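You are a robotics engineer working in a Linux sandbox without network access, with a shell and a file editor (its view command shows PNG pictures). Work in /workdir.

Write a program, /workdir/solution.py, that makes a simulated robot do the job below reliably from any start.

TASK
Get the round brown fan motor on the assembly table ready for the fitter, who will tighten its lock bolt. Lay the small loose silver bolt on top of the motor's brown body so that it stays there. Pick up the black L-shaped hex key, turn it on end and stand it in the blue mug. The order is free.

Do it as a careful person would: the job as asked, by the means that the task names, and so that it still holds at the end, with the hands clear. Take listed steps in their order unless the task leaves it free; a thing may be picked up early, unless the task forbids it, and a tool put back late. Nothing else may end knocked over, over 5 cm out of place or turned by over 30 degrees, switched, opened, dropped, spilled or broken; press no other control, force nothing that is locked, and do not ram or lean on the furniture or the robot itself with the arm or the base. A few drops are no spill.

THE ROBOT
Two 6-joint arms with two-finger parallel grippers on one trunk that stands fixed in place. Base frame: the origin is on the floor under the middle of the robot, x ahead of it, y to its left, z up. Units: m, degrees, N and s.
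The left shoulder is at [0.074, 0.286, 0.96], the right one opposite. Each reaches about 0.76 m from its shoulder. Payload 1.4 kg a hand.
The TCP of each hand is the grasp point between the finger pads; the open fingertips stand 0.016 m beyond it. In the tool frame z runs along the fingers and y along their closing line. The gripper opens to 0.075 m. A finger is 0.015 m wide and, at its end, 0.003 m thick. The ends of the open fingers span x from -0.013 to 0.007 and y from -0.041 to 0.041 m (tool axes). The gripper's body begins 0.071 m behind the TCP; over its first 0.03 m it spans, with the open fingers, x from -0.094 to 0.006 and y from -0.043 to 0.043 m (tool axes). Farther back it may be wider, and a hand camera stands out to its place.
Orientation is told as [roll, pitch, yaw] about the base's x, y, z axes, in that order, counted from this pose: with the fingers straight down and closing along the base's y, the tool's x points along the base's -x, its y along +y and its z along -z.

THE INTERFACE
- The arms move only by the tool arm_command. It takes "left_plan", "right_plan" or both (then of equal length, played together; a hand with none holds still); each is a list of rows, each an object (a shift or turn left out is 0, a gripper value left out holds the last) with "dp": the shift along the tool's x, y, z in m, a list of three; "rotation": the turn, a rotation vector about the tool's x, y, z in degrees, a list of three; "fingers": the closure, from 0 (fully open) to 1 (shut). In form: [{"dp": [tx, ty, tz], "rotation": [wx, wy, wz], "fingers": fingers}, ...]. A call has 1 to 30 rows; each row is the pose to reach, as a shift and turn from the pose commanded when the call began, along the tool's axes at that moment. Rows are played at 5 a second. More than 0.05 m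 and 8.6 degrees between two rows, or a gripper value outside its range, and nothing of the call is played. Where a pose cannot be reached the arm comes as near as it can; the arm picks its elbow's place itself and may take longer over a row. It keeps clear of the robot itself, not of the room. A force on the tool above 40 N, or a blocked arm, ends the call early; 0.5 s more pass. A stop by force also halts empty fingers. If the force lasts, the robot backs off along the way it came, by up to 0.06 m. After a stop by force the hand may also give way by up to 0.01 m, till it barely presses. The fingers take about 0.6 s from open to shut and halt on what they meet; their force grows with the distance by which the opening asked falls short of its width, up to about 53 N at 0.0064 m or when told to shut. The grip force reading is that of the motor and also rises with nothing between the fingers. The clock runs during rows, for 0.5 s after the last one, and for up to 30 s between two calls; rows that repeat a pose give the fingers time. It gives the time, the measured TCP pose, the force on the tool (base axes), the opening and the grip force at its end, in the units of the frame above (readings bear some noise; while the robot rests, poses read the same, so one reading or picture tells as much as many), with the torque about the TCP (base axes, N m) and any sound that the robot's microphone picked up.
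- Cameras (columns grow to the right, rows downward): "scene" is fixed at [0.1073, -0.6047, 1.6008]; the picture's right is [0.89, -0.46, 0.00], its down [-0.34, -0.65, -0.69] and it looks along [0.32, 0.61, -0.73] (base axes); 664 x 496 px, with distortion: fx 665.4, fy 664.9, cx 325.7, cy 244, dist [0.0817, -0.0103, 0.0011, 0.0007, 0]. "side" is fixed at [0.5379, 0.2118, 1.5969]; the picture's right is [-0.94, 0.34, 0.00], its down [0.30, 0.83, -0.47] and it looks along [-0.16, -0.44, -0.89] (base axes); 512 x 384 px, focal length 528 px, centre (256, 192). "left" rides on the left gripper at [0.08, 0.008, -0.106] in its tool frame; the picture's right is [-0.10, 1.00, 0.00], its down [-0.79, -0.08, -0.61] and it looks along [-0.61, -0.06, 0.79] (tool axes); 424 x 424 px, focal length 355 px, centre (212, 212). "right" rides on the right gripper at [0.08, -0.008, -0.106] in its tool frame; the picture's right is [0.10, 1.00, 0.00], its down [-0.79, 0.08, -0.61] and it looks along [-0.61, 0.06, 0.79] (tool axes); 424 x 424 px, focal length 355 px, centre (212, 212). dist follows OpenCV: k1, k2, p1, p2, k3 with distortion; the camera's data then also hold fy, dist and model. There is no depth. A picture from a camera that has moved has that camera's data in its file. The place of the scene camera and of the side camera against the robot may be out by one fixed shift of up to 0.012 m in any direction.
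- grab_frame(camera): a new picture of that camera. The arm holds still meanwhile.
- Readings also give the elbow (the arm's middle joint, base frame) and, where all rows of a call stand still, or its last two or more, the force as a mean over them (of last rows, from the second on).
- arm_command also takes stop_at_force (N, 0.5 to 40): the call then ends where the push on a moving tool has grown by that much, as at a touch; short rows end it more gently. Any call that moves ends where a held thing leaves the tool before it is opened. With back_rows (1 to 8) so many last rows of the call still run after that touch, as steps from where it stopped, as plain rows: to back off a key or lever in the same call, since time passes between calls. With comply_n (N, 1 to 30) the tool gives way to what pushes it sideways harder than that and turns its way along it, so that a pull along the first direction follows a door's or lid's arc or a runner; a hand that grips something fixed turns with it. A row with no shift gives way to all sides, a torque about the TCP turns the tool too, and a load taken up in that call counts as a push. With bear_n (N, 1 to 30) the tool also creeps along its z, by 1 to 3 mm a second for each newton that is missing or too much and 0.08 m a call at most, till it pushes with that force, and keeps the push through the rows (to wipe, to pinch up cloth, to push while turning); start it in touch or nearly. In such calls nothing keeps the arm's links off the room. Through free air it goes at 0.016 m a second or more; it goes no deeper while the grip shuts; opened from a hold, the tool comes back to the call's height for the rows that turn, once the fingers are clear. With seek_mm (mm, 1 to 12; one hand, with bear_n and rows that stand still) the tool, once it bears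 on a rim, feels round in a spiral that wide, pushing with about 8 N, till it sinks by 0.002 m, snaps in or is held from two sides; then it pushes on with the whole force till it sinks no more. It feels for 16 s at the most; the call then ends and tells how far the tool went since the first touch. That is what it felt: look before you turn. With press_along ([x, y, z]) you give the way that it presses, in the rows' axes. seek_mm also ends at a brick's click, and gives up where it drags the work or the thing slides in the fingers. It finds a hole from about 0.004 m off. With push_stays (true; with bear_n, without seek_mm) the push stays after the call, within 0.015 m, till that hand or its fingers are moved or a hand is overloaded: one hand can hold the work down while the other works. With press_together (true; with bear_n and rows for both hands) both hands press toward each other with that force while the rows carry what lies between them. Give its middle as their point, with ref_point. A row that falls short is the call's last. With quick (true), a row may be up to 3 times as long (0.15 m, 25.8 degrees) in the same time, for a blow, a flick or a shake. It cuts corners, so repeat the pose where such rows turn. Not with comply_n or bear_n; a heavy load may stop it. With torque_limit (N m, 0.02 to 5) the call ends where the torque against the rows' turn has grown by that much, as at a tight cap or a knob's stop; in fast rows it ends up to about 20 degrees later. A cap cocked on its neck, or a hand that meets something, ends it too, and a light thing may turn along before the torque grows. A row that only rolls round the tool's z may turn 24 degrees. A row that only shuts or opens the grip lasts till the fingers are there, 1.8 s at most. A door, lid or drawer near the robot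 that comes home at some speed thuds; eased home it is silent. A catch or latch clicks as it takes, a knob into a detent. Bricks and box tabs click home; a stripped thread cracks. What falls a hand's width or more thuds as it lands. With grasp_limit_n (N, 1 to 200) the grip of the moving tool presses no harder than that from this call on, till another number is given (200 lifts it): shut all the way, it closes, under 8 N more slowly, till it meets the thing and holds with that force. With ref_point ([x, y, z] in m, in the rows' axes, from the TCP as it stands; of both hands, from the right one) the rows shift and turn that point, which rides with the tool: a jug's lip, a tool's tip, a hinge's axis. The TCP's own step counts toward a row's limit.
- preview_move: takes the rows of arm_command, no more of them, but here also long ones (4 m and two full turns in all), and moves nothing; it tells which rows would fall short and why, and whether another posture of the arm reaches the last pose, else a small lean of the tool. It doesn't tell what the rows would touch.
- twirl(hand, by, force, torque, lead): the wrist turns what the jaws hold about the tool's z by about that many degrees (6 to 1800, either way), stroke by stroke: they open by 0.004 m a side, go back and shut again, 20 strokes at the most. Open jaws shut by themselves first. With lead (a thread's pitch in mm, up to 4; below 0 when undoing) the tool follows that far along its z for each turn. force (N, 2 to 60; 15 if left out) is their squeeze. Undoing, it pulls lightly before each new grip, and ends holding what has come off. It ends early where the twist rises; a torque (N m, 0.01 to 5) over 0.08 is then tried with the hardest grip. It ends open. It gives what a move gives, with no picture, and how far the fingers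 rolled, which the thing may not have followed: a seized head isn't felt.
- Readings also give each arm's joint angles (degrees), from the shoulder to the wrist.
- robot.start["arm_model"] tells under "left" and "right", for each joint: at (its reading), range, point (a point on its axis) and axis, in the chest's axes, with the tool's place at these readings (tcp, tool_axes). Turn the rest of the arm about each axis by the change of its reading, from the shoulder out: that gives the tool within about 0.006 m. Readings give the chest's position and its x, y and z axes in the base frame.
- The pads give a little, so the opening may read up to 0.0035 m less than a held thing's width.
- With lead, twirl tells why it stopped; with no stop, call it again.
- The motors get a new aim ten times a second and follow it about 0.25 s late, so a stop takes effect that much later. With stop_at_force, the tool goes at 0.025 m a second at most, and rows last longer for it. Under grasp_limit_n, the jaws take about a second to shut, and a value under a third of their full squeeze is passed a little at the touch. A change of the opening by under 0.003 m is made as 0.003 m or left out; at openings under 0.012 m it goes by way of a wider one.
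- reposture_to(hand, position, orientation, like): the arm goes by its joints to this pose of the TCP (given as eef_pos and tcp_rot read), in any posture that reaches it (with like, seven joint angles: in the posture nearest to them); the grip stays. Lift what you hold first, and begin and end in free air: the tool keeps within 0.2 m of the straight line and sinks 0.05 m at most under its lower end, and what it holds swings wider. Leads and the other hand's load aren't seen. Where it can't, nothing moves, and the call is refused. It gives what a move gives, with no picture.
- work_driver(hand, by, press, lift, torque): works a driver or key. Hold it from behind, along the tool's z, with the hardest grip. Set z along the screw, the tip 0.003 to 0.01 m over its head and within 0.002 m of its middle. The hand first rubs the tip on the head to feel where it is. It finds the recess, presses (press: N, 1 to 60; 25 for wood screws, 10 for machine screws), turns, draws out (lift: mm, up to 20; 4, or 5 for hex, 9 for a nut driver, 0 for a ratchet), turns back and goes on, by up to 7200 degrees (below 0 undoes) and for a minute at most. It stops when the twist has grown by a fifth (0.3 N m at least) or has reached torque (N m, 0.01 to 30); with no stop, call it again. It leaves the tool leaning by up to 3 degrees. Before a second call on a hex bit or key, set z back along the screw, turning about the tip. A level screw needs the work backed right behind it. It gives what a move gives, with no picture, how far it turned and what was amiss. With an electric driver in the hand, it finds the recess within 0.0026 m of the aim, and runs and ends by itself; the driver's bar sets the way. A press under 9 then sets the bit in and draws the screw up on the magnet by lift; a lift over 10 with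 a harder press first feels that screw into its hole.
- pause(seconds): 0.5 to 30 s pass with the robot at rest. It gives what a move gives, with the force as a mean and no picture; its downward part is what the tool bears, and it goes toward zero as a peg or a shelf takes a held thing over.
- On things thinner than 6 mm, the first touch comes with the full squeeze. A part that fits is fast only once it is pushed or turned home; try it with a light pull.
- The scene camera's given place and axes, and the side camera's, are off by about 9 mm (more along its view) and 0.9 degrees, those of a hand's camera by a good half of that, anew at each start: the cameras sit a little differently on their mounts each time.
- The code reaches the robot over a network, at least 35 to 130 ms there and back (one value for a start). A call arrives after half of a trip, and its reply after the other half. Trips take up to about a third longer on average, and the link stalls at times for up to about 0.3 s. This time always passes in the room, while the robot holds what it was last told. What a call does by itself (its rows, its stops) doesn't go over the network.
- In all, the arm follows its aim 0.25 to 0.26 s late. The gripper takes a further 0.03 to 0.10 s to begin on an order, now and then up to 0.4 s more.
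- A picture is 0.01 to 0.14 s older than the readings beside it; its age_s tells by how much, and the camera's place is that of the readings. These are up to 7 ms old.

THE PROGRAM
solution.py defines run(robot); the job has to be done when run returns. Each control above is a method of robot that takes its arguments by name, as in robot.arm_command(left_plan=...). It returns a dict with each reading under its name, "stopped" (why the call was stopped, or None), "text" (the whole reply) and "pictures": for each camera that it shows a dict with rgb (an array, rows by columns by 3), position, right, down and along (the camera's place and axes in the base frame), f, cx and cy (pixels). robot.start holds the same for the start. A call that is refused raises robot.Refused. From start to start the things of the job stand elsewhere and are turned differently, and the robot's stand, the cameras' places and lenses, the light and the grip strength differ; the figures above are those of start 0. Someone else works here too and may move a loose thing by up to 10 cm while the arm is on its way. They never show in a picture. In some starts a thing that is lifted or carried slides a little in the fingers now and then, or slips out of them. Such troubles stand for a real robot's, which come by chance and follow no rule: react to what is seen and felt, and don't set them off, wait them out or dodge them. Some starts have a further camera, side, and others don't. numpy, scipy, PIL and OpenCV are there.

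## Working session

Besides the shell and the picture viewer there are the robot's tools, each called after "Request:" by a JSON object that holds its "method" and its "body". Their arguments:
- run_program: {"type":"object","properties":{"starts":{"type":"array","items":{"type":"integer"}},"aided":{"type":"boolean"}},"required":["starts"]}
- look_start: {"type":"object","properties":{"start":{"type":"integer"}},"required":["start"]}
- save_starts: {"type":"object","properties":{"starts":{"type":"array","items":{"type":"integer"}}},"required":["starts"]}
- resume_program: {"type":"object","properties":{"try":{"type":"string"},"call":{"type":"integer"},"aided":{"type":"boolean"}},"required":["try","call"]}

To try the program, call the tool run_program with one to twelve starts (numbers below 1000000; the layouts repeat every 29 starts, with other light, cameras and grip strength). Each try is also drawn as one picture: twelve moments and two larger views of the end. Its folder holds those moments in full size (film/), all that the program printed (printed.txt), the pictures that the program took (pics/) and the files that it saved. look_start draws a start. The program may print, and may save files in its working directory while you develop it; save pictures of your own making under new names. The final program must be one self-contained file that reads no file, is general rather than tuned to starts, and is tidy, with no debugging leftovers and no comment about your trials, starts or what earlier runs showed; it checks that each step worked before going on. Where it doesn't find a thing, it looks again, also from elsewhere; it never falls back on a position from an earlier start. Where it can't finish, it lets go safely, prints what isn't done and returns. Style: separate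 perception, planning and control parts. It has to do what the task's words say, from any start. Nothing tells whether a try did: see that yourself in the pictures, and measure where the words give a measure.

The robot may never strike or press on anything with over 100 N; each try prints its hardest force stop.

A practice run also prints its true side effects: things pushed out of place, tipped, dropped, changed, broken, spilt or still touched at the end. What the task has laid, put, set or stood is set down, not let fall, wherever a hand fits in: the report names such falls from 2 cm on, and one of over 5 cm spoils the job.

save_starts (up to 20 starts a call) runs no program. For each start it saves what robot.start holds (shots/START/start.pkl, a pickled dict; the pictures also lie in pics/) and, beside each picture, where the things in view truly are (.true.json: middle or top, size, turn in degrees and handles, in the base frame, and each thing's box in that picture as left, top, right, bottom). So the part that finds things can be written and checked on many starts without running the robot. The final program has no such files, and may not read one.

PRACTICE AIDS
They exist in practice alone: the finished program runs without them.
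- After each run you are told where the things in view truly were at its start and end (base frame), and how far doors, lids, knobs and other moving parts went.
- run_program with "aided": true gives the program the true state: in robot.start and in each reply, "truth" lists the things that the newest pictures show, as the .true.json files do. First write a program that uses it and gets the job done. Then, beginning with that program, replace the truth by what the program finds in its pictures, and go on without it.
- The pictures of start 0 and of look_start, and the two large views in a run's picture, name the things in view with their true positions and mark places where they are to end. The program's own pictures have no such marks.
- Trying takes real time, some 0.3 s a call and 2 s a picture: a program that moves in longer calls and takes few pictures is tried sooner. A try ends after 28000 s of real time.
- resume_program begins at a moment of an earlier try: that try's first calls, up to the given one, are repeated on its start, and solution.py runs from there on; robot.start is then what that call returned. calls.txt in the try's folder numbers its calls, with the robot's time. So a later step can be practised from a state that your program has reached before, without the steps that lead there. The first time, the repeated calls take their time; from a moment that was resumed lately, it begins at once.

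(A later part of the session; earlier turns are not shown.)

```bash
cd /workdir && cat src/00_head.py src/10_geometry.py
```

```text
"""Lay the loose bolt on the fan motor and stand the hex key in the blue mug.

Parts: geometry, perception, calibration, planning, control and the job itself.
Lengths are in metres and angles in degrees; places are in the base frame.
"""
from contextlib import contextmanager
from copy import copy
from dataclasses import dataclass, field, replace
from typing import Callable

import cv2
import numpy as np
from scipy import ndimage
from scipy.optimize import least_squares
from scipy.spatial import cKDTree
from scipy.spatial.transform import Rotation

# ---------------------------------------------------------------------------
# Dimensions of the things, the table and the hand
# ---------------------------------------------------------------------------
TABLE_Z = 0.78
WORK_AREA = ((0.22, 0.80), (-0.62, 0.44))       # x and y range that is searched
POST_AREA = ((0.40, 0.80), (0.08, 0.48))

MOTOR_PROFILE = ((0.062, 0.0056), (0.0718, 0.0262), (0.0718, 0.0312),
                 (0.0652, 0.0472), (0.0412, 0.057))  # (radius, height) of the body
MOTOR_HULL = ((0.064, 0.0), (0.073, 0.021), (0.073, 0.034), (0.067, 0.047), (0.050, 0.057))
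MOTOR_RADIUS, MOTOR_HEIGHT, MOTOR_FLAT_RADIUS = 0.073, 0.057, 0.048
SHAFT_RADIUS, SHAFT_HEIGHT = 0.008, 0.115

MUG_PROFILE = ((0.0366, 0.0), (0.0399, 0.004), (0.0402, 0.067))
MUG_RADIUS, MUG_HEIGHT, MUG_FLOOR = 0.043, 0.080, 0.004
RIM_RADIUS, RIM_HEIGHT = 0.0431, 0.0785
HANDLE_LOOP = np.array([(0.056, 0.066), (0.064, 0.064), (0.070, 0.057), (0.072, 0.048),
                        (0.070, 0.039), (0.065, 0.031), (0.057, 0.024)])      # (radius, height)
HANDLE_REACH, HANDLE_HEIGHT = 0.075, 0.07

KEY_LONG, KEY_SHORT, KEY_RADIUS = 0.0922, 0.033, 0.0027   # legs from the corner
BOLT_LENGTH, BOLT_HEAD_LENGTH = 0.036, 0.006
BOLT_SHANK_RADIUS, BOLT_HEAD_RADIUS, BOLT_AXIS_HEIGHT = 0.0031, 0.0057, 0.004
POST_SIDE, TOTE_HEIGHT, STORES_HEIGHT = 0.036, 0.145, 0.19
REST_HEIGHT = {"motor": 0.0, "mug": 0.0, "key": KEY_RADIUS, "bolt": BOLT_AXIS_HEIGHT}

FULL_OPENING = 0.075
TIP_Z, TIP_X = 0.016, (-0.004, 0.006)           # end of a finger, tool frame
TIP_HALF_THICKNESS = 0.0017
FINGER_ENDS = np.array([[x, 0.0, TIP_Z] for x in TIP_X])
PAD_CORNERS = np.array([[-0.017, 0.0, 0.0], *FINGER_ENDS, [TIP_X[1], 0.0, -0.010]])
# ---------------------------------------------------------------------------
# Geometry
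# ---------------------------------------------------------------------------
UP = np.array([0.0, 0.0, 1.0])
FINGERS_DOWN = np.diag([-1.0, 1.0, -1.0])


def turn(vector):
    """Rotation matrix of a rotation vector (or of many) given in degrees."""
    vector = np.radians(np.asarray(vector, float))
    half_turns = np.linalg.norm(vector, axis=-1)[..., None, None] / np.pi
    cross = np.cross(np.eye(3), vector[..., None, :])
    return np.eye(3) + np.sinc(half_turns) * cross + np.sinc(half_turns / 2) ** 2 / 2 * cross @ cross


def turned(matrix, vector):
    return np.einsum("...ij,...j->...i", matrix, vector)


def turn_of(matrix):
    """Rotation vector, in degrees, of a rotation matrix."""
    return np.degrees(Rotation.from_matrix(matrix).as_rotvec())


def level(angle):
    """Horizontal unit vector (or vectors) at this angle from the base's x."""
    angle = np.radians(angle)
    return np.stack([np.cos(angle), np.sin(angle), np.zeros_like(angle)], -1)


def bearing(vector):
    return np.degrees(np.arctan2(vector[..., 1], vector[..., 0]))


def wrap(angle):
    return (angle + 180.0) % 360.0 - 180.0


def gap(a, b):
    """Horizontal distance between two places."""
    return float(np.hypot(a[0] - b[0], a[1] - b[1]))


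def tool_axes(yaw, lean):
    """Tool axes with a level closing line; with lean > 0 the fingers point towards yaw."""
    yaw, lean = np.broadcast_arrays(np.asarray(yaw, float), np.radians(lean))
    ahead, sine, cosine = level(yaw), np.sin(lean)[..., None], np.cos(lean)[..., None]
    return np.stack([-cosine * ahead - sine * UP, level(yaw + 90.0), sine * ahead - cosine * UP], -1)


def ring(radius, height, count=48):
    return level(np.arange(count) * 360.0 / count) * radius + UP * height


def combinations(*choices):
    """Flat arrays that together run through every combination of the choices."""
    return [grid.ravel() for grid in np.meshgrid(*choices, indexing="ij")]


@dataclass
class Pose:
    """A place of the TCP with the yaw and lean of the tool, or an array of such poses."""
    point: np.ndarray
    yaw: float
    lean: float

    @property
    def axes(self):
        return tool_axes(self.yaw, self.lean)

    def __getitem__(self, index):
        return Pose(self.point[index], self.yaw[index], self.lean[index])

    def shifted(self, shift):
        return Pose(self.point + shift, self.yaw, self.lean)

    def raised(self, height):
        return self.shifted(UP * height)

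    @staticmethod
    def carrying(tool_point, place, yaw, lean):
        """The pose that brings a point of the tool frame to a place."""
        return Pose(place - turned(tool_axes(yaw, lean), tool_point), yaw, lean)

    @staticmethod
    def along(waypoints, shift, angle):
        """Poses on the straight lines from the first waypoint on, at most this far apart."""
        corners = np.array([np.r_[pose.point, pose.yaw, pose.lean] for pose in waypoints])
        steps = []
        for start, end in zip(corners, corners[1:]):
            count = 1 + int(max(np.linalg.norm((end - start)[:3]) / shift, np.linalg.norm((end - start)[3:]) / angle))
            steps.append(np.linspace(start, end, count + 1)[1:])
        steps = np.concatenate(steps)
        return Pose(steps[:, :3], steps[:, 3], steps[:, 4])


class Camera:
    """A pinhole camera, or an array of them; the columns of axes are right, down and along."""

    def __init__(self, position, axes, focal, centre, distortion=None):
        self.position, self.axes = position, axes
        self.focal, self.centre, self.distortion = focal, centre, distortion

    @staticmethod
    def of(picture):
        axes = np.column_stack([picture[name] for name in ("right", "down", "along")])
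        return Camera(np.array(picture["position"], float), Rotation.from_matrix(axes).as_matrix(),
                      np.array([picture["f"], picture.get("fy", picture["f"])]),
                      np.array([picture["cx"], picture["cy"]]), picture.get("dist"))

    def placed(self, position, axes):
        return Camera(position, axes, self.focal, self.centre, self.distortion)

    def depth(self, points):
        return (points - self.position) @ self.axes[:, 2]

    def project(self, points):
        if self.axes.ndim == 2:
            local = (points - self.position) @ self.axes
        else:
            local = turned(np.swapaxes(self.axes, -1, -2), points - self.position)
        depth = np.maximum(local[..., 2], 1e-4)
        x, y = local[..., 0] / depth, local[..., 1] / depth
        if self.distortion is not None:
            k1, k2, p1, p2, k3 = self.distortion
            r = np.minimum(x * x + y * y, 1.0)
            gain = 1 + r * (k1 + r * (k2 + r * k3))
            x, y = (x * gain + 2 * p1 * x * y + p2 * (r + 2 * x * x),
                    y * gain + 2 * p2 * x * y + p1 * (r + 2 * y * y))
        return np.stack([x, y], -1) * self.focal + self.centre


@dataclass
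class Posture:
    """TCP and tool axes with a point and the direction of each joint's axis, for one pose or many.

    slack is the angle left to the nearest joint limit; it is negative out of reach.
    """
    point: np.ndarray
    axes: np.ndarray
    pivots: np.ndarray
    directions: np.ndarray
    slack: float

    def with_joints_turned(self, angles):
        """TCP and tool axes after each joint has turned on by its angle; there may be many sets of angles."""
        point, axes = self.point, self.axes
        rotations = np.moveaxis(turn(angles[..., None] * self.directions), -3, 0)
        for pivot, rotation in zip(self.pivots[::-1], rotations[::-1]):
            point, axes = pivot + turned(rotation, point - pivot), rotation @ axes
        return point, axes


class Kinematics:
    """An arm with a swing joint, three parallel joints, a tilt and a roll, solved in closed form."""
    JOINTS = [0, 1, 3, 4, 5, 6]
    LEAST_BEND = 15.0

    def __init__(self, start, hand):
        model, chest = start["arm_model"][hand], np.array(start["chest position"])
        readings, ranges, pivots, directions = (np.array(model[name])[self.JOINTS]
                                                for name in ("at", "range", "point", "axis"))
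        tcp, tool = np.array(model["tcp"]), np.array(model["tool_axes"]).T
        wrist = pivots[5] + directions[5] * ((pivots[4] - pivots[5]) @ directions[5])
        self.base, self.wrist = pivots[0] + chest, tool.T @ (wrist - tcp)
        swing = bearing(wrist - pivots[0])
        chain = (np.array([*pivots[1:4], wrist]) - pivots[0]) @ np.column_stack([level(swing), UP])
        self.shoulder, self.links = chain[0], np.linalg.norm(np.diff(chain, axis=0), axis=1)
        angles, _, own_directions = self.solve(tcp + chest, tool)
        signs = np.sign((own_directions * directions).sum(1))
        self.low, self.high = np.sort(angles[:, None] + signs[:, None] * (ranges - readings[:, None])).T
        self.low[2] = max(self.low[2], self.LEAST_BEND)

    def solve(self, points, axes):
        wrist, along = points + axes @ self.wrist - self.base, axes[..., 2]
        swing = bearing(wrist)
        out, side = level(swing), level(swing + 90.0)

        def link(length, dip):
            return length * (np.cos(dip)[..., None] * out - np.sin(dip)[..., None] * UP)

        def dip_of(vector):
            return np.arctan2(-vector[..., 2], (vector * out).sum(-1))

        upper, fore, last = self.links
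        shoulder, hand_dip = self.shoulder[0] * out + self.shoulder[1] * UP, dip_of(along)
        knuckle = wrist - link(last, hand_dip)
        span = np.linalg.norm(knuckle - shoulder, axis=-1)
        bend = np.arccos(np.clip((span ** 2 - upper ** 2 - fore ** 2) / (2 * upper * fore), -1, 1))
        upper_dip = dip_of(knuckle - shoulder) - np.arctan2(fore * np.sin(bend), upper + fore * np.cos(bend))
        sideways = np.einsum("...i,...ij->...j", side, axes)
        angles = np.degrees(np.stack([np.radians(swing), upper_dip, bend, hand_dip - upper_dip - bend,
                                      np.arcsin(np.clip(sideways[..., 2], -1, 1)),
                                      np.arctan2(sideways[..., 0], sideways[..., 1])], -1))
        pivots = np.stack([0 * wrist, shoulder, shoulder + link(upper, upper_dip), knuckle, wrist, wrist], -2)
        directions = np.stack([0 * side + UP, side, side, side, np.cross(link(1.0, hand_dip), side), along], -2)
        return angles, pivots + self.base, directions

    def facing(self, place):
        """Direction of a place as seen from the arm's base."""
        return bearing(place - self.base)

    def unwound(self, yaw, place):
        """The yaw, by whole turns, nearest to the direction in which the arm reaches."""
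        return self.facing(place) + wrap(yaw - self.facing(place))

    def posture(self, points, axes):
        angles, pivots, directions = self.solve(points, axes)
        return Posture(points, axes, pivots, directions, np.minimum(angles - self.low, self.high - angles).min(-1))

    def offset(self, angles, shift):
        """The arm whose joints truly stand this much beyond their readings, and whose base is shifted so."""
        other = copy(self)
        other.base, other.low, other.high = self.base + shift, self.low + angles, self.high + angles
        other.low[2] = max(other.low[2], self.LEAST_BEND)
        return other
```

```bash
cd /workdir && sed -n 1,420p src/20_perception.py
```

```text
# ---------------------------------------------------------------------------
# Perception
# ---------------------------------------------------------------------------
@dataclass
class Thing:
    """Something seen in a picture.

    place is the foot of the motor's or mug's axis, the corner of the key or the
    middle of the bolt. heading points along the key's long leg or the bolt's
    shank; side tells on which side the key's short leg lies. marks
    are points of the thing's own frame with their pixels. Where the thing's size and
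    shape tell it, distance is that of the first mark from the camera, and upright is
    the thing's axis in the camera's frame with the doubt about it in degrees.
    """
    name: str
    place: np.ndarray
    heading: float = None
    side: int = 1
    score: float = 0.0
    marks: list = field(default_factory=list)
    distance: float = None
    upright: tuple = None


def middle_of(thing):
    return thing.place + KEY_LONG / 2 * level(thing.heading) if thing.name == "key" else thing.place


def points_of(thing):
    """Points along the lying key, from the corner to the tip and then along the short leg, or along the bolt."""
    if thing.name == "bolt":
        along, across = np.linspace(-0.013, 0.013, 3), np.zeros(3)
    else:
        along, across = np.r_[np.linspace(0.0, KEY_LONG, 6), 0, 0], np.r_[np.zeros(6), 0.5, 1] * KEY_SHORT * thing.side
    heading = np.asarray(thing.heading)[..., None]
    return thing.place[..., None, :] + along[:, None] * level(heading) + across[:, None] * level(heading + 90.0)


def seen_anew(thing, old, new):
    """Where a thing is if the camera that saw it was truly the new one."""
    height = thing.marks[0][0] if thing.distance else np.zeros(3)
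    ends = thing.place + height + [np.zeros(3), 0.03 * level(thing.heading or 0.0)]
    rays = (ends - old.position) @ old.axes @ new.axes.T
    if thing.distance:
        return replace(thing, place=new.position + rays[0] - height)
    ends = new.position + rays * (thing.place[2] - new.position[2]) / rays[:, 2:]
    return replace(thing, place=ends[0], heading=bearing(ends[1] - ends[0]))


def tint_of(pixels):
    """The usual share of each colour in these pixels; it is 1 for grey."""
    pixels = pixels.astype(np.float32) + 0.5
    return np.median(pixels / pixels.mean(1, keepdims=True), axis=0)


class View:
    """A colour-balanced picture with its camera and the pixels that the hand leaves free."""

    def __init__(self, rgb, camera, hidden=None):
        self.camera = camera
        self.free = np.ones(rgb.shape[:2], np.float32)
        if hidden is not None:
            self.free[hidden] = 0.0
        colour = rgb / tint_of(rgb.reshape(-1, 3) if hidden is None else rgb[hidden])      # the hand is grey
        top, bottom = colour.max(2), colour.min(2)
        grey = (top - bottom < 0.25 * top) & (top > 55) & (rgb.max(2) < 245) & (self.free > 0)
        if grey.sum() > 500:
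            colour /= tint_of(colour[grey])
        self.colour = colour
        self.light = colour.max(2)
        smooth = cv2.GaussianBlur(colour, (0, 0), 0.8)
        red, green, blue = smooth.transpose(2, 0, 1)
        self.redness = (red - green) / (red + green + 10)
        self.blueness = (blue - np.maximum(red, green)) / (blue + red + 10)
        self.tinted = (smooth.max(2) - smooth.min(2)) / (smooth.max(2) + 10)

    def turned_about(self, point, rotation):
        """The same picture with its camera swung round a point."""
        other, camera = copy(self), self.camera
        other.camera = camera.placed(point + rotation @ (camera.position - point), rotation @ camera.axes)
        return other

    def at_pixels(self, image, pixels):
        flat = pixels.reshape(-1, 2)
        values = ndimage.map_coordinates(image, [flat[:, 1], flat[:, 0]], order=1, mode="constant")
        return values.reshape(pixels.shape[:-1])

    def at(self, image, points):
        return self.at_pixels(image, self.camera.project(points))

    def pixel_size(self, point):
        return float(self.camera.depth(point) / self.camera.focal[0])


class PlanView:
    """A view resampled on a level grid; the first index runs along heading, the second to its left."""

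    def __init__(self, view, origin, extent, step, heading=0.0):
        self.step = step
        self.first, self.second = (np.arange(low, high + step / 2, step) for low, high in extent)
        self.points = (origin + self.first[:, None, None] * level(heading)
                       + self.second[None, :, None] * level(heading + 90.0))
        self.pixels = np.clip(view.camera.project(self.points), -1e4, 1e4).astype(np.float32)
        self.free = self.of(view.free, cv2.BORDER_CONSTANT) > 0.99

    def of(self, image, border=cv2.BORDER_REPLICATE):
        return cv2.remap(image, self.pixels[..., 0], self.pixels[..., 1], cv2.INTER_LINEAR, borderMode=border)

    def cells(self, length):
        """The odd number of cells nearest to a length."""
        return 2 * int(length / self.step / 2) + 1

    def disc(self, diameter):
        return cv2.getStructuringElement(cv2.MORPH_ELLIPSE, (self.cells(diameter),) * 2)

    def lookup(self, image, cells):
        index = np.rint(cells).astype(int)
        return image[np.clip(index[..., 0], 0, image.shape[0] - 1), np.clip(index[..., 1], 0, image.shape[1] - 1)]


def search_area(view, height, step, near, radius):
    """Plan view of the whole work area, or of the surroundings of a place."""
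    if near is None:
        return PlanView(view, UP * (TABLE_Z + height), WORK_AREA, step)
    return PlanView(view, np.array([near[0], near[1], TABLE_Z + height]), [(-radius, radius)] * 2, step)


def in_work_area(points):
    low, high = np.transpose(WORK_AREA)
    return ((points[..., :2] >= low) & (points[..., :2] <= high)).all(-1)


def table_like(view, plan):
    """Cells that are as pale and colourless as the bare table."""
    light, plain = plan.of(view.light), (plan.of(view.tinted) < 0.13) & plan.free
    if plain.sum() < 50:
        return plain
    usual = np.percentile(light[plain], 65)
    return plain & (light > 0.55 * usual) & (light < 1.6 * usual)


def off_table(view, plan):
    """Cells just short of the table's near edge, over which a thing may stick out."""
    top = cv2.morphologyEx(table_like(view, plan).astype(np.uint8), cv2.MORPH_OPEN, plan.disc(0.025))
    to_edge = top.argmax(0) - np.arange(len(top))[:, None]
    painted = plan.of(np.maximum(view.blueness, view.redness)) > 0.08
    return (to_edge > 0) & (to_edge < plan.cells(0.06)) & ~painted


def pattern(along, across, angles, step):
    """Cell offsets of a set of points, for each of the angles."""
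    along, across = np.broadcast_arrays(np.asarray(along, float), np.asarray(across, float))
    return (along.ravel()[:, None] * level(angles)[:, None, :2]
            + across.ravel()[:, None] * level(angles + 90.0)[:, None, :2]) / step


# --- fingers ---------------------------------------------------------------
def finger_outline(opening, side):
    """Outline of one finger as the hand camera sees it, in the tool frame."""
    outline = np.array([[-0.085, 0.0, -0.060], [-0.051, 0.0, -0.046], [-0.037, 0.0, -0.036],
                        [-0.017, 0.0, 0.0], [-0.004, 0.0, 0.0143], [0.006, 0.0004, 0.016],
                        [0.006, 0.003, 0.016], [0.0055, 0.0082, -0.010], [0.0055, 0.020, -0.038],
                        [0.0055, 0.030, -0.062], [-0.040, 0.060, -0.090]])
    return (outline + [0.0, opening / 2, 0.0]) * [1, side, 1]


def fingertip(side):
    return np.array([TIP_X[1], side * (FULL_OPENING / 2 + TIP_HALF_THICKNESS), TIP_Z])


def hand_mask(mount, opening, shape, margin):
    """Pixels hidden by the fingers and the gripper's body; mount is the camera in the tool frame."""
    mask = np.zeros(shape, np.uint8)
    for side in (-1, 1):
        cv2.fillPoly(mask, [np.rint(mount.project(finger_outline(opening, side))).astype(np.int32)], 1)
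    body = np.array([[-0.002, -0.2, -0.058], [-0.002, 0.2, -0.058], [0.0, 0.2, -0.11], [0.0, -0.2, -0.11]])
    cv2.fillPoly(mask, [np.rint(mount.project(body)).astype(np.int32)], 1)
    return cv2.dilate(mask, cv2.getStructuringElement(cv2.MORPH_ELLIPSE, (2 * margin + 1,) * 2)) > 0


def find_fingertip(rgb, mount, side):
    """Pixel of the tip of a fully open finger, or None where it does not stand out."""
    light = np.log(cv2.GaussianBlur(rgb.max(2).astype(np.float32), (0, 0), 0.6) + 10)
    size, apex, reach, fine = 45, np.array([22, 10]), 42, 8
    expected = mount.project(fingertip(side))
    corners = mount.project(finger_outline(FULL_OPENING, side)) - expected + apex
    shape = np.zeros((size * fine, size * fine), np.float32)
    cv2.fillPoly(shape, [np.rint((corners + 0.5) * fine - 0.5).astype(np.int32)], 1.0)
    shape = cv2.resize(shape, (size, size), interpolation=cv2.INTER_AREA)
    left, top = np.maximum(np.rint(expected).astype(int) - apex - reach, 0)
    match = cv2.matchTemplate(light[top:top + size + 2 * reach, left:left + size + 2 * reach], 1.0 - shape,
                              cv2.TM_CCOEFF_NORMED)
    _, best, _, (u, v) = cv2.minMaxLoc(match[1:-1, 1:-1])
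    if best < 0.91:
        return None
    nudge = [(line[0] - line[2]) / (2 * (line[0] - 2 * line[1] + line[2]) - 1e-9)
             for line in (match[v + 1, u:u + 3], match[v:v + 3, u + 1])]
    return np.array([left + u + 1, top + v + 1]) + apex + nudge


# --- motor and mug ---------------------------------------------------------
def outline_of(camera, points, count):
    """Evenly spread points on the outline of a convex body, with outward normals in the picture."""
    pixels = camera.project(points)
    hull = cv2.convexHull(pixels.astype(np.float32), returnPoints=False)[:, 0]
    hull = np.r_[hull, hull[0]]
    sides = np.diff(pixels[hull], axis=0)
    lengths = np.linalg.norm(sides, axis=1) + 1e-9
    run = np.r_[0.0, np.cumsum(lengths)]
    stations = (np.arange(count) + 0.5) * run[-1] / count
    index = np.searchsorted(run, stations) - 1
    share = ((stations - run[index]) / lengths[index])[:, None]
    normals = sides[index, ::-1] * [1, -1] / lengths[index, None]
    return points[hull[index]] * (1 - share) + points[hull[index + 1]] * share, normals


def silhouette(view, points):
    """Pixels that a convex body with these corners covers."""
    mask = np.zeros(view.free.shape, np.float32)
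    return cv2.fillConvexPoly(mask, cv2.convexHull(np.rint(view.camera.project(points)).astype(np.int32)), 1.0)


def motor_body(place, inset=0.0):
    return place + np.concatenate([ring(radius - inset, height - inset / 2) for radius, height in MOTOR_PROFILE])


def motor_shaft(place, margin=0.0):
    return place + np.r_[ring(SHAFT_RADIUS + margin, MOTOR_HEIGHT), ring(SHAFT_RADIUS + margin, SHAFT_HEIGHT)]


@dataclass
class Contour:
    """Points of a thing where an image falls outwards (order 1) or has a dark line (order 2)."""
    points: np.ndarray
    normals: np.ndarray
    image: np.ndarray
    least: float
    order: int = 1

    def search(self, view, reach):
        """Offset of the best match along each normal, whether it is a clear one, and whether the point is in sight."""
        offsets = np.arange(-reach - 2.5, reach + 2.51, 0.5)
        track = view.camera.project(self.points)[:, None] + self.normals[:, None] * offsets[None, :, None]
        free = ndimage.minimum_filter1d(view.at_pixels(view.free, track), 11, axis=1) > 0.99
        match = (ndimage.gaussian_filter1d(view.at_pixels(self.image, track), 2.0, axis=1, order=self.order)
                 * (-5.0) ** self.order * free)
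        peak = 5 + np.argmax((match * (1 - 0.4 * (offsets / (reach + 2.5)) ** 2))[:, 5:-5], axis=1)
        before, at, after = (match[np.arange(len(match)), peak + k] for k in (-1, 0, 1))
        nudge = np.clip((before - after) / np.minimum(2 * (before - 2 * at + after), -1e-9), -0.5, 0.5)
        return offsets[peak] + 0.5 * nudge, (at > self.least) & (before > 0) & (after > 0), free[:, len(offsets) // 2]


def motor_contours(view, place):
    """The brown body against the table, and the bare shaft against the body."""
    excess = view.colour[..., 0] - view.colour[..., 1]
    paint = excess / max(np.percentile(view.at(excess, place + ring(0.05, 0.055, 24)), 70), 8.0)
    points, normals = outline_of(view.camera, motor_shaft(place), 30)
    against_body = view.at(silhouette(view, motor_body(place, 0.004)), points) > 0.99
    shown = against_body & (points[:, 2] > place[2] + MOTOR_HEIGHT + 0.008)
    return [Contour(*outline_of(view.camera, motor_body(place), 90), paint, 0.2),
            Contour(points[shown], normals[shown], -paint, 0.15)]


def mug_contours(view, place):
    """The blue wall against the table, and the black bead of the rim."""
    body = np.concatenate([ring(radius, height) for radius, height in MUG_PROFILE]) + place
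    points, normals = outline_of(view.camera, body, 70)
    low = points[:, 2] < place[2] + MUG_PROFILE[-1][1] - 0.004
    wall = Contour(points[low], normals[low], (view.colour[..., 2] - view.colour[..., 0]) / 60.0, 0.12)
    points, normals = outline_of(view.camera, place + ring(RIM_RADIUS, RIM_HEIGHT), 60)
    sight = view.camera.position - points
    shown = (sight[:, 2] > 0.01) | (((points - place) * sight)[:, :2].sum(1) > 0)
    return [wall, Contour(points[shown], normals[shown], np.log(view.light + 15), 0.3, 2)]


def fit_round_thing(view, name, place):
    """Shift and tilt the motor or the mug till its contours match the picture; the share that do is its score."""
    contours_of, middle = (motor_contours, UP * 0.035) if name == "motor" else (mug_contours, UP * 0.045)
    pixel, tilt = view.pixel_size(place + middle), np.zeros(2)
    for reach, tilt_spread in ((0.016, 0.3), (0.010, 1.0), (0.006, 4.0), (0.004, 4.0), (0.003, 4.0), (0.003, 4.0)):
        if view.camera.depth(place + middle) < 0.06:
            return None
        reach = max(reach / pixel, 2.5)
        prior = np.diag(1 / np.array([0.05, 0.05, 0.008, tilt_spread, tilt_spread]) ** 2)
        found = [(each.points, each.normals, *each.search(view, reach)) for each in contours_of(view, place)]
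        points, normals, offsets, strong, seen = map(np.concatenate, zip(*found))
        if strong.sum() < 12:
            return None
        pixels = view.camera.project(points)
        motions = [*np.eye(3), *(np.cross(np.radians(axis), points - place - middle) for axis in np.eye(3)[:2])]
        slope = np.column_stack([((view.camera.project(points + 1e-4 * motion) - pixels) * normals).sum(1) / 1e-4
                                 for motion in motions])
        step, tolerance = np.zeros(5), max(reach / 4, 0.7)
        for _ in range(6):
            weight = strong / (1 + ((offsets - slope @ step) / tolerance) ** 2) / 4
            doubt = np.linalg.inv(slope.T @ (slope * weight[:, None]) + prior)
            step = doubt @ (slope.T @ (weight * offsets) - prior @ np.r_[0.0, 0.0, place[2] - TABLE_Z, tilt])
        place, tilt = place + step[:3], tilt + step[3:]
        view = view.turned_about(place + middle, turn(-np.r_[step[3:], 0.0]))
    matched = strong & (np.abs(offsets - slope @ step) < max(1.2, 0.0015 / pixel))
    if abs(place[2] - TABLE_Z) > 0.04:
        return None
    return Thing(name, place, score=float(matched.sum() / (0.6 * seen.sum() + 0.4 * len(seen))),
                 marks=[(middle, view.camera.project(place + middle))],
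                 distance=float(np.linalg.norm(place + middle - view.camera.position)),
                 upright=(UP @ view.camera.axes, float(np.sqrt(np.trace(doubt[3:, 3:])))))


def find_round_thing(view, name, painted, radius, near, search):
    """The motor or the mug: a patch of its paint of the right size, then the fit of its outline."""
    plan = search_area(view, 0.04, 0.004, near, search + 0.1)
    paint = ((plan.of(painted.astype(np.float32)) > 0.5) & plan.free).astype(np.float32)
    inner, apart, outer = (cv2.filter2D(paint, -1, plan.disc(2 * radius + margin).astype(np.float32),
                                        borderType=cv2.BORDER_CONSTANT) for margin in (0.0, 0.10, 0.18))
    cover = (inner - (outer - apart)) / plan.disc(2 * radius).sum()
    starts = [] if near is None else [np.r_[near[:2], TABLE_Z]]
    for _ in range(2):
        cell = np.unravel_index(np.argmax(cover), cover.shape)
        if cover[cell] > 0.06:
            cv2.circle(cover, (int(cell[1]), int(cell[0])), plan.cells(1.5 * radius), 0.0, -1)
            spot = np.r_[plan.points[cell][:2], TABLE_Z]
            starts += [spot + step * level(bearing(spot - view.camera.position)) for step in (0.0, 0.02, -0.02)]
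    fits = [fit_round_thing(view, name, start) for start in starts]
    return max(filter(None, fits), key=lambda thing: thing.score, default=None)


def find_motor(view, near=None, search=0.15):
    return find_round_thing(view, "motor", view.redness > 0.09, MOTOR_RADIUS, near, search)


def find_mug(view, near=None, search=0.15):
    return find_round_thing(view, "mug", view.blueness > 0.15, MUG_RADIUS, near, search)


HANDLE_BEARINGS = np.arange(0.0, 360.0, 10.0)


def handle_signs(view, mug):
    """For each bearing: 1 if the mug's handle is seen there, -1 if it is seen not to be, 0 if that is hidden."""
    loops = mug.place + HANDLE_LOOP[:, :1] * level(HANDLE_BEARINGS)[:, None] + HANDLE_LOOP[:, 1:] * UP
    body = np.r_[ring(MUG_RADIUS + 0.003, -0.002), ring(MUG_RADIUS + 0.004, MUG_HEIGHT + 0.002)]
    beside = 1 - silhouette(view, mug.place + body)
    play = 2 * int(0.003 / view.pixel_size(mug.place)) + 1
    blue = cv2.dilate((view.blueness > 0.12) * beside, np.ones((play, play)))
    return (view.at(view.free * beside, loops) * (2 * view.at(blue, loops) - 1)).mean(1)


def handle_bearings(signs):
    """The bearings in which the handle may point, after these signs of all views together."""
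    return HANDLE_BEARINGS[signs >= (signs.max() / 2 if signs.max() > 0.3 else min(signs.max(), 0.0) - 0.3)]


# --- hex key ---------------------------------------------------------------
def find_key(view, near=None, search=0.2):
    """The key lying on the table: a thin dark L with pale table on both sides."""
    plan = search_area(view, KEY_RADIUS, 0.0015, near, search)
    light = plan.of(view.light)
    behind = cv2.morphologyEx(light, cv2.MORPH_CLOSE, plan.disc(0.017))
    dark = np.clip((1 - light / (behind + 5) - 0.2) / 0.3, 0, 1) * plan.free
    wide = np.where(plan.free, cv2.dilate(dark, np.ones((3, 3))), 0.3)
    table = np.where(plan.free, np.maximum(table_like(view, plan), 0.85 * off_table(view, plan)) * (1 - dark), 0.4)
    anchors = np.argwhere((dark > 0.5) & (cv2.blur(table, (plan.cells(0.025),) * 2) > 0.3))
    if len(anchors) == 0:
        return None
    anchors = anchors[::1 + len(anchors) // 4000]
    angles, lead = np.arange(0.0, 360.0, 2.0), 0.010
    long_leg = np.linspace(0.0, KEY_LONG - lead - 0.006, 9)
    straight = plan.lookup(wide, anchors[:, None, None] + pattern(long_leg, 0, angles, plan.step)).mean(2)
    anchor, angle = np.unravel_index(np.argsort(-straight, axis=None)[:3000], straight.shape)

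    def mean_of(image, along, across):
        return plan.lookup(image, anchors[anchor, None] + pattern(along, across, angles[angle], plan.step)).mean(1)

    stem = (straight[anchor, angle] * mean_of(table, long_leg[:, None], [-0.009, 0.009])
            - 0.5 * mean_of(dark, KEY_LONG - lead + np.array([0.010, 0.016]), 0)
            - 0.5 * mean_of(dark, -lead - np.array([0.008, 0.014]), 0))
    short_leg = np.linspace(0.010, KEY_SHORT - 0.004, 4)
    scores = np.array([0.6 * stem + 0.4 * mean_of(wide, -lead, side * short_leg)
                       * (0.5 + 0.5 * mean_of(table, [[-lead - 0.009], [-lead + 0.009]], side * short_leg))
                       for side in (-1, 1)])
    side, best = np.unravel_index(np.argmax(scores), scores.shape)
    if scores[side, best] < 0.62:
        return None
    heading = angles[angle[best]]
    corner = plan.points[tuple(anchors[anchor[best]])] - lead * level(heading)
    key = Thing("key", corner, heading, 2 * int(side) - 1, float(scores[side, best]))
    return follow_key(view, key) or replace(key, marks=[(np.zeros(3), view.camera.project(corner))])


def trace_leg(view, corner, heading, length):
    """Centre line of a leg of the key as a point and a heading, and its end if that is in sight; or None."""
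    sight = corner - view.camera.position
    half_width = KEY_RADIUS * min(np.hypot(1.0, sight @ level(heading + 90.0) / sight[2]), 3.0)     # seen at a slant
    extent = [(-0.022, length + 0.022), (-0.0063 - half_width, 0.0063 + half_width)]
    plan = PlanView(view, corner, extent, 0.0004, heading)
    light = plan.of(view.light)
    flank = np.minimum(light[:, :4].mean(1), light[:, -4:].mean(1))
    dark = np.clip((0.75 - light / (flank[:, None] + 1)) / 0.25, 0, 1)
    width = dark.sum(1) * plan.step
    clear = plan.free.all(1) & (flank > 0.6 * np.percentile(flank, 80))
    solid = clear & (width > 0.003) & (width < 0.0056 + 2 * half_width)
    within = (plan.first > 0.009) & (plan.first < length - 0.006)
    beyond = np.abs(plan.first - length / 2) > length / 2 + 0.011
    used, amiss = solid & within, (solid & beyond) | (clear & within & (width < 0.0005))
    if used.sum() < 12 or amiss.sum() * plan.step > 0.008:
        return None
    middle = (dark @ plan.second) / (dark.sum(1) + 1e-9)
    for _ in range(3):
        slant, offset = np.polyfit(plan.first[used], middle[used], 1)
        misses = np.abs(middle - slant * plan.first - offset)
        used &= misses < max(0.0004, 2.5 * np.median(misses[used]))
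    point, heading = corner + offset * level(heading + 90.0), heading + np.degrees(np.arctan(slant))
    last = np.flatnonzero(used | (solid & (misses < 0.002))).max()
    if last + 12 >= len(width) or not clear[last - 5:last + 12].all() or width[last + 6:last + 12].max() > 0.001:
        return point, heading, None
    filled = np.minimum(width[last - 5:last + 12] / np.median(width[used]), 1)
    reach = plan.first[last - 5] + plan.step * (filled.sum() - 0.5)
    sight = point + reach * level(heading) - view.camera.position
    reach -= 0.6 * KEY_RADIUS * abs(sight @ level(heading) / sight[2])
    return point, heading, point + reach * level(heading)
```

```bash
cd /workdir && sed -n 420,660p src/20_perception.py
```

```text
    return point, heading, point + reach * level(heading)


def follow_key(view, key):
    """The key near where it was, from its long leg and from those of its ends that are in sight."""
    for _ in range(2):
        long_leg = trace_leg(view, key.place, key.heading, KEY_LONG)
        if long_leg is None:
            return None
        point, heading, tip = long_leg
        short_leg = trace_leg(view, key.place, heading + 90.0 * key.side, KEY_SHORT)
        marks = []
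        if short_leg:
            middle = short_leg[0] + 0.018 * level(short_leg[1])
            corner = point + ((middle - point) @ level(heading)) * level(heading)
            marks.append((np.zeros(3), view.camera.project(corner)))
        else:
            corner = point if tip is None else tip - KEY_LONG * level(heading)
        if tip is not None and abs(gap(tip, corner) / KEY_LONG - 1) < 0.12:
            marks.append((np.array([KEY_LONG, 0.0, 0.0]), view.camera.project(tip)))
        key = replace(key, place=corner, heading=wrap(heading), marks=marks)
    return key


# --- bolt ------------------------------------------------------------------
def contrast_map(view, plan):
    """How much each cell differs in brightness from its wider surroundings."""
    light = plan.of(view.colour).mean(2)
    usual = cv2.medianBlur(np.clip(light, 0, 255).astype(np.uint8), plan.cells(0.03)).astype(np.float32)
    return np.abs(light - usual) / (usual + 10)


def split_off_brink(plan, edges):
    """The edges without the table's own long one, and the strip of cells along and just beyond that."""
    brink = cv2.morphologyEx(cv2.dilate(edges, np.ones((5, 1))), cv2.MORPH_OPEN, np.ones((1, plan.cells(0.11))))
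    brink = cv2.dilate(brink, np.ones((1, 15)))
    return np.maximum(edges - 2 * brink, 0), cv2.dilate(brink, np.ones((13, 1)), anchor=(0, 3)) > 0.02


def find_bolt(view, near=None, search=0.15):
    """The bolt lying on the table: a short, colourless bar of shine and shade from which no edge runs on."""
    plan = search_area(view, BOLT_AXIS_HEIGHT, 0.0015, near, search)
    contrast = cv2.blur(contrast_map(view, plan), (3, 3)) * plan.free
    metal = np.clip((contrast - 0.04) / 0.14, 0, 1) * (plan.of(view.tinted) < 0.22)
    table = np.where(plan.free, table_like(view, plan) * np.clip((0.27 - contrast) / 0.2, 0, 1), 0.7)
    anchors = np.argwhere((cv2.blur(metal, (plan.cells(0.012),) * 2) > 0.2) & in_work_area(plan.points)
                          & (cv2.blur(table, (plan.cells(0.06),) * 2) > 0.45))
    if len(anchors) == 0:
        return None
    anchors = anchors[::1 + len(anchors) // 5000]
    angles, along = np.arange(0.0, 180.0, 10.0), np.linspace(-0.015, 0.015, 7)
    bar = plan.lookup(metal, anchors[:, None, None] + pattern(along[:, None], [-0.0015, 0.0015], angles, plan.step))
    bar = 0.6 * bar.mean(2) + 0.4 * np.sort(bar, axis=2)[..., :5].mean(2)
    angles, bar = angles[bar.argmax(1)], bar.max(1)

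    def values(image, along, across):
        return plan.lookup(image, anchors[:, None] + pattern(along, across, angles, plan.step))

    light = plan.of(view.light)
    in_sight = ndimage.minimum_filter(plan.free, 5)
    edges, brink = split_off_brink(plan, ndimage.gaussian_gradient_magnitude(np.log(light + 10), 1.0) * in_sight)
    fence = ring(1.0, 0.0, 80)[:, :2].T * [[0.031], [0.019]]
    own_edges = values(cv2.dilate(edges, np.ones((5, 5))), along, 0).mean(1)
    running_on = values(edges, *fence).max(1, initial=0.004) / (own_edges + 1e-6)
    black = values(light < 0.42 * np.median(light[table > 0.45]), along, 0).mean(1)
    alone = values(np.maximum(table, 0.95 * brink), *fence).mean(1) ** 3 * np.clip((0.55 - running_on) / 0.3, 0, 1)
    scores = bar * alone * (1 - 0.6 * black) * np.where(values(in_sight, *fence).all(1), 1.0, 0.55)
    best = int(np.argmax(scores))
    if scores[best] < 0.25:
        return None
    bolt = Thing("bolt", plan.points[tuple(anchors[best])], angles[best], score=float(scores[best]))
    return refine_bolt(view, bolt)[0]


def bolt_outline(camera, place, heading):
    """Points on the outline of a lying bolt, with their outward normals in the picture."""
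    circle = ring(1.0, 0.0, 12)[:, [2, 0, 1]]
    axes = turn([0, 0, heading]) @ turn([0, 4.0, 0])
    neck = BOLT_HEAD_LENGTH - BOLT_LENGTH / 2
    parts = []
    for ends, radius, count in (((-BOLT_LENGTH / 2, neck), BOLT_HEAD_RADIUS, 26),
                                ((neck, BOLT_LENGTH / 2), BOLT_SHANK_RADIUS, 44)):
        body = np.concatenate([circle * radius + [end, 0, 0] for end in ends]) @ axes.T + place
        parts.append((*outline_of(camera, body, count), cv2.convexHull(camera.project(body).astype(np.float32))))
    points, normals = [], []
    for (own, normal, _), (_, _, other) in zip(parts, parts[::-1]):
        outside = [cv2.pointPolygonTest(other, tuple(map(float, pixel)), False) < 0 for pixel in camera.project(own)]
        points.append(own[outside])
        normals.append(normal[outside])
    return np.concatenate(points), np.concatenate(normals)


def refine_bolt(view, bolt):
    """Shift, turn and scale the bolt's outline onto the outermost sharp edges; its shadow has only soft ones.

    Gives the bolt and how well the outline fits (0 to 1).
    """
    light = np.log(cv2.GaussianBlur(view.colour.mean(2), (0, 0), 0.8) + 10)
    slopes = [cv2.Sobel(light, cv2.CV_32F, *order, scale=0.125) for order in ((1, 0), (0, 1))]
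    slopes = [(slope - cv2.GaussianBlur(slope, (0, 0), 2.0)) * view.free for slope in slopes]
    beyond = max(0.002 / view.pixel_size(bolt.place), 4.0)

    def sharpness(pixels, normals):
        across = sum(view.at_pixels(slope, pixels) * normals[:, k] for k, slope in enumerate(slopes))
        return np.tanh(np.abs(across) / 0.025)

    def best_near(place, heading, scale, steps, swing, growth):
        shifts = np.column_stack(combinations(steps, steps, [0.0]))
        best = (-1.0,)
        for angle in heading + swing:
            points, normals = bolt_outline(view.camera, place, angle)
            axis = np.diff(view.camera.project(place + [np.zeros(3), 0.01 * level(angle)]), axis=0)[0]
            weights = 1 + 2 * (normals @ axis) ** 2 / (axis @ axis)      # its ends are few points
            for size in scale * growth:
                pixels = view.camera.project(place + size * (points - place) + shifts[:, None])
                outermost = sharpness(pixels, normals) - sharpness(pixels + beyond * normals, normals)
                fits = outermost @ weights / weights.sum()
                best = max(best, (fits.max(), tuple(place + shifts[np.argmax(fits)]), angle, size))
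        return best

    rough = [best_near(bolt.place, bolt.heading + flip, 1.0, np.linspace(-0.005, 0.005, 15),
                       np.linspace(-24.0, 24.0, 15), np.array([0.95, 1.0, 1.05])) for flip in (0.0, 180.0)]
    fit, place, heading, _ = max(best_near(np.array(place), heading, size, np.linspace(-0.0009, 0.0009, 7),
                                           np.linspace(-2.0, 2.0, 5), np.array([0.975, 1.0, 1.025]))
                                 for _, place, heading, size in rough)
    place = np.array(place)
    return replace(bolt, place=place, heading=wrap(heading), marks=[(np.zeros(3), view.camera.project(place))]), fit


# --- furniture -------------------------------------------------------------
def post_evidence(view, feet):
    """For each place, how much the view shows a pale bar with two upright edges standing there."""
    sight = (feet - view.camera.position) * [1, 1, 0]
    sight /= np.linalg.norm(sight, axis=1, keepdims=True)
    across = np.cross(UP, sight)
    half_width = POST_SIDE / 2 * np.abs(across).sum(1, keepdims=True)
    light = np.log(cv2.GaussianBlur(view.colour.mean(2), (0, 0), 0.8) + 10)
    slope = np.dstack([cv2.Sobel(light, cv2.CV_32F, *order, scale=0.125) * view.free for order in ((1, 0), (0, 1))])
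    pale = ((view.tinted < 0.25) & (view.light > 0.5 * np.percentile(view.light, 70))).astype(np.float32)

    def at(image, points):
        pixels = np.clip(view.camera.project(points), -1e4, 1e4).astype(np.float32)
        return cv2.remap(image, pixels, None, cv2.INTER_LINEAR)

    def bar(heights):
        """How well both edges show at these heights, how pale it is between them, and how much is in sight."""
        axis = feet + heights[:, None, None] * UP
        upward = view.camera.project(axis + 0.01 * UP) - view.camera.project(axis)
        normal = upward[..., ::-1] * [1, -1] / (np.linalg.norm(upward, axis=-1, keepdims=True) + 1e-9)
        seen, sides = at(view.free, axis), []
        for side in (-1, 1):
            steep = np.max([np.abs((at(slope, axis + side * across * (half_width + play)) * normal).sum(-1))
                            for play in np.linspace(-0.003, 0.003, 5)], axis=0)
            sides.append((np.clip((steep - 0.008) / 0.025, 0, 1) * seen).sum(0) / (seen.sum(0) + 0.3))
        return np.minimum(*sides), (at(pale, axis) * seen).sum(0) / (seen.sum(0) + 1e-9), seen.mean(0)

    low, low_pale, low_seen = bar(np.linspace(0.008, 0.05, 5))
    high, high_pale, high_seen = bar(np.linspace(0.06, 0.26, 11))
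    below = bar(np.linspace(-0.06, -0.025, 4))[0]
    return 0.6 * high * high_pale * np.minimum(high_seen / 0.3, 1) + 0.4 * low * low_pale * low_seen * (1 - below)


def find_post(views):
    """The shelf's post, where the evidence of all views meets."""
    feet = np.column_stack(combinations(*(np.arange(low, high, 0.004) for low, high in POST_AREA), [TABLE_Z]))
    scores = sum((post_evidence(view, feet) for view in views), np.zeros(len(feet)))
    best = int(np.argmax(scores))
    return Thing("post", feet[best], score=float(scores[best])) if scores[best] > 0.6 else None


def find_bare_table(view):
    """Cells in the middle of a stretch of bare table."""
    plan = search_area(view, 0.0, 0.005, None, None)
    return plan.points[cv2.blur(table_like(view, plan).astype(np.float32), (plan.cells(0.06),) * 2) > 0.85]


def find_tote(view, mug):
    """Cells of the table under the big blue tote: blue is seen both at their foot and at the tote's height."""
    blue = cv2.morphologyEx((view.blueness > 0.15).astype(np.float32), cv2.MORPH_CLOSE, np.ones((5, 5))) * view.free
    foot, top = (search_area(view, height, 0.015, None, None) for height in (0.02, TOTE_HEIGHT - 0.02))
    cells = foot.points[(foot.of(blue) > 0.5) & (top.of(blue) > 0.5) & foot.free & top.free]
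    return cells if mug is None else cells[np.linalg.norm((cells - mug.place)[:, :2], axis=1) > 0.13]


def follow(view, thing):
    """The thing as a close view shows it, if it is still about where it was."""
    if thing.name == "key":
        return follow_key(view, thing)
    if thing.name == "bolt":
        seen, fit = refine_bolt(view, thing)
        return seen if fit > 0.25 else None
    seen = fit_round_thing(view, thing.name, thing.place)
    return seen if seen and seen.score > 0.25 and gap(seen.place, thing.place) < 0.02 else None


FINDERS = {"motor": find_motor, "mug": find_mug, "key": find_key, "bolt": find_bolt}
LEAST_SCORE = {"motor": 0.4, "mug": 0.4, "key": 0.79, "bolt": 0.5}       # where the thing is expected
SURE_SCORE = {"motor": 0.55, "mug": 0.5, "key": 0.83, "bolt": 0.65}      # anywhere on the table


# --- results ---------------------------------------------------------------
def bolt_on_motor(view, motor):
    """How clearly a thin colourless bar of the bolt's length lies on the paint of the motor's top (0 to 1)."""
    plan = PlanView(view, motor.place + UP * (MOTOR_HEIGHT + BOLT_AXIS_HEIGHT), [(-0.07, 0.07)] * 2, 0.001)
    redness = plan.of(view.redness)
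    paint = np.maximum(cv2.morphologyEx(redness, cv2.MORPH_CLOSE, plan.disc(0.021)), 0.04)
    body, shaft = silhouette(view, motor_body(motor.place, 0.006)), silhouette(view, motor_shaft(motor.place, 0.003))
    bare = np.clip((0.6 - redness / paint) / 0.3, 0, 1) * plan.of(body * (1 - shaft)) * plan.free
    anchors = np.argwhere((bare > 0.2) & (np.hypot(plan.first[:, None], plan.second) < MOTOR_FLAT_RADIUS))
    if len(anchors) == 0:
        return 0.0
    bar = pattern(np.linspace(-0.016, 0.016, 17)[:, None], [-0.001, 0.001], np.arange(0.0, 180.0, 6.0), plan.step)
    return float(plan.lookup(bare, anchors[:, None, None] + bar).mean(2).max())


def behind_mug_wall(view, ends):
    """Whether the mug's blue wall hides a bar with these ends, wherever it is below the rim."""
    bar = np.linspace(*ends, 60)
    bar = bar[bar[:, 2] < TABLE_Z + MUG_HEIGHT - 0.012]
    strips = bar + np.array([-0.010, 0.0, 0.010])[:, None, None] * view.camera.axes[:, 0]
    free = view.at(view.free, strips)
    blue = (view.at(view.colour[..., 2] - view.colour[..., 0], strips) > 20) * free      # true of its gloss as well
    return bool((blue.sum(1) > 0.5 * free.sum(1)).all())


def key_in_mug(view, mug):
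    """How clearly a thin dark line runs down from the rim into the mug's pale inside (0 to 1)."""
    tops, feet = ring(RIM_RADIUS - 0.005, RIM_HEIGHT - 0.002, 120), np.r_[np.zeros((1, 3)), ring(0.02, 0.0, 8)]
    shares = np.linspace(0.0, 0.5, 20)[:, None, None, None]
    lines = mug.place + tops[:, None] + shares * (feet + UP * MUG_FLOOR - tops[:, None])
    sight = view.camera.position - lines
    at_mouth = lines + sight * (mug.place[2] + MUG_HEIGHT - lines[..., 2:]) / sight[..., 2:]
    shown = view.at(view.free, lines) * (np.linalg.norm((at_mouth - mug.place)[..., :2], axis=-1) < RIM_RADIUS - 0.007)
    across = np.cross(lines[-1] - lines[0], sight[0])
    across /= np.linalg.norm(across, axis=-1, keepdims=True)
    light = np.log(cv2.GaussianBlur(view.colour[..., 0], (0, 0), 0.8) + 10)
    flanks = np.minimum(view.at(light, lines - 0.005 * across), view.at(light, lines + 0.005 * across))
    dark = np.clip((flanks - view.at(light, lines) - 0.15) / 0.4, 0, 1)
    return float(((dark * shown).sum(0) / np.maximum(shown.sum(0), 8)).max())
```

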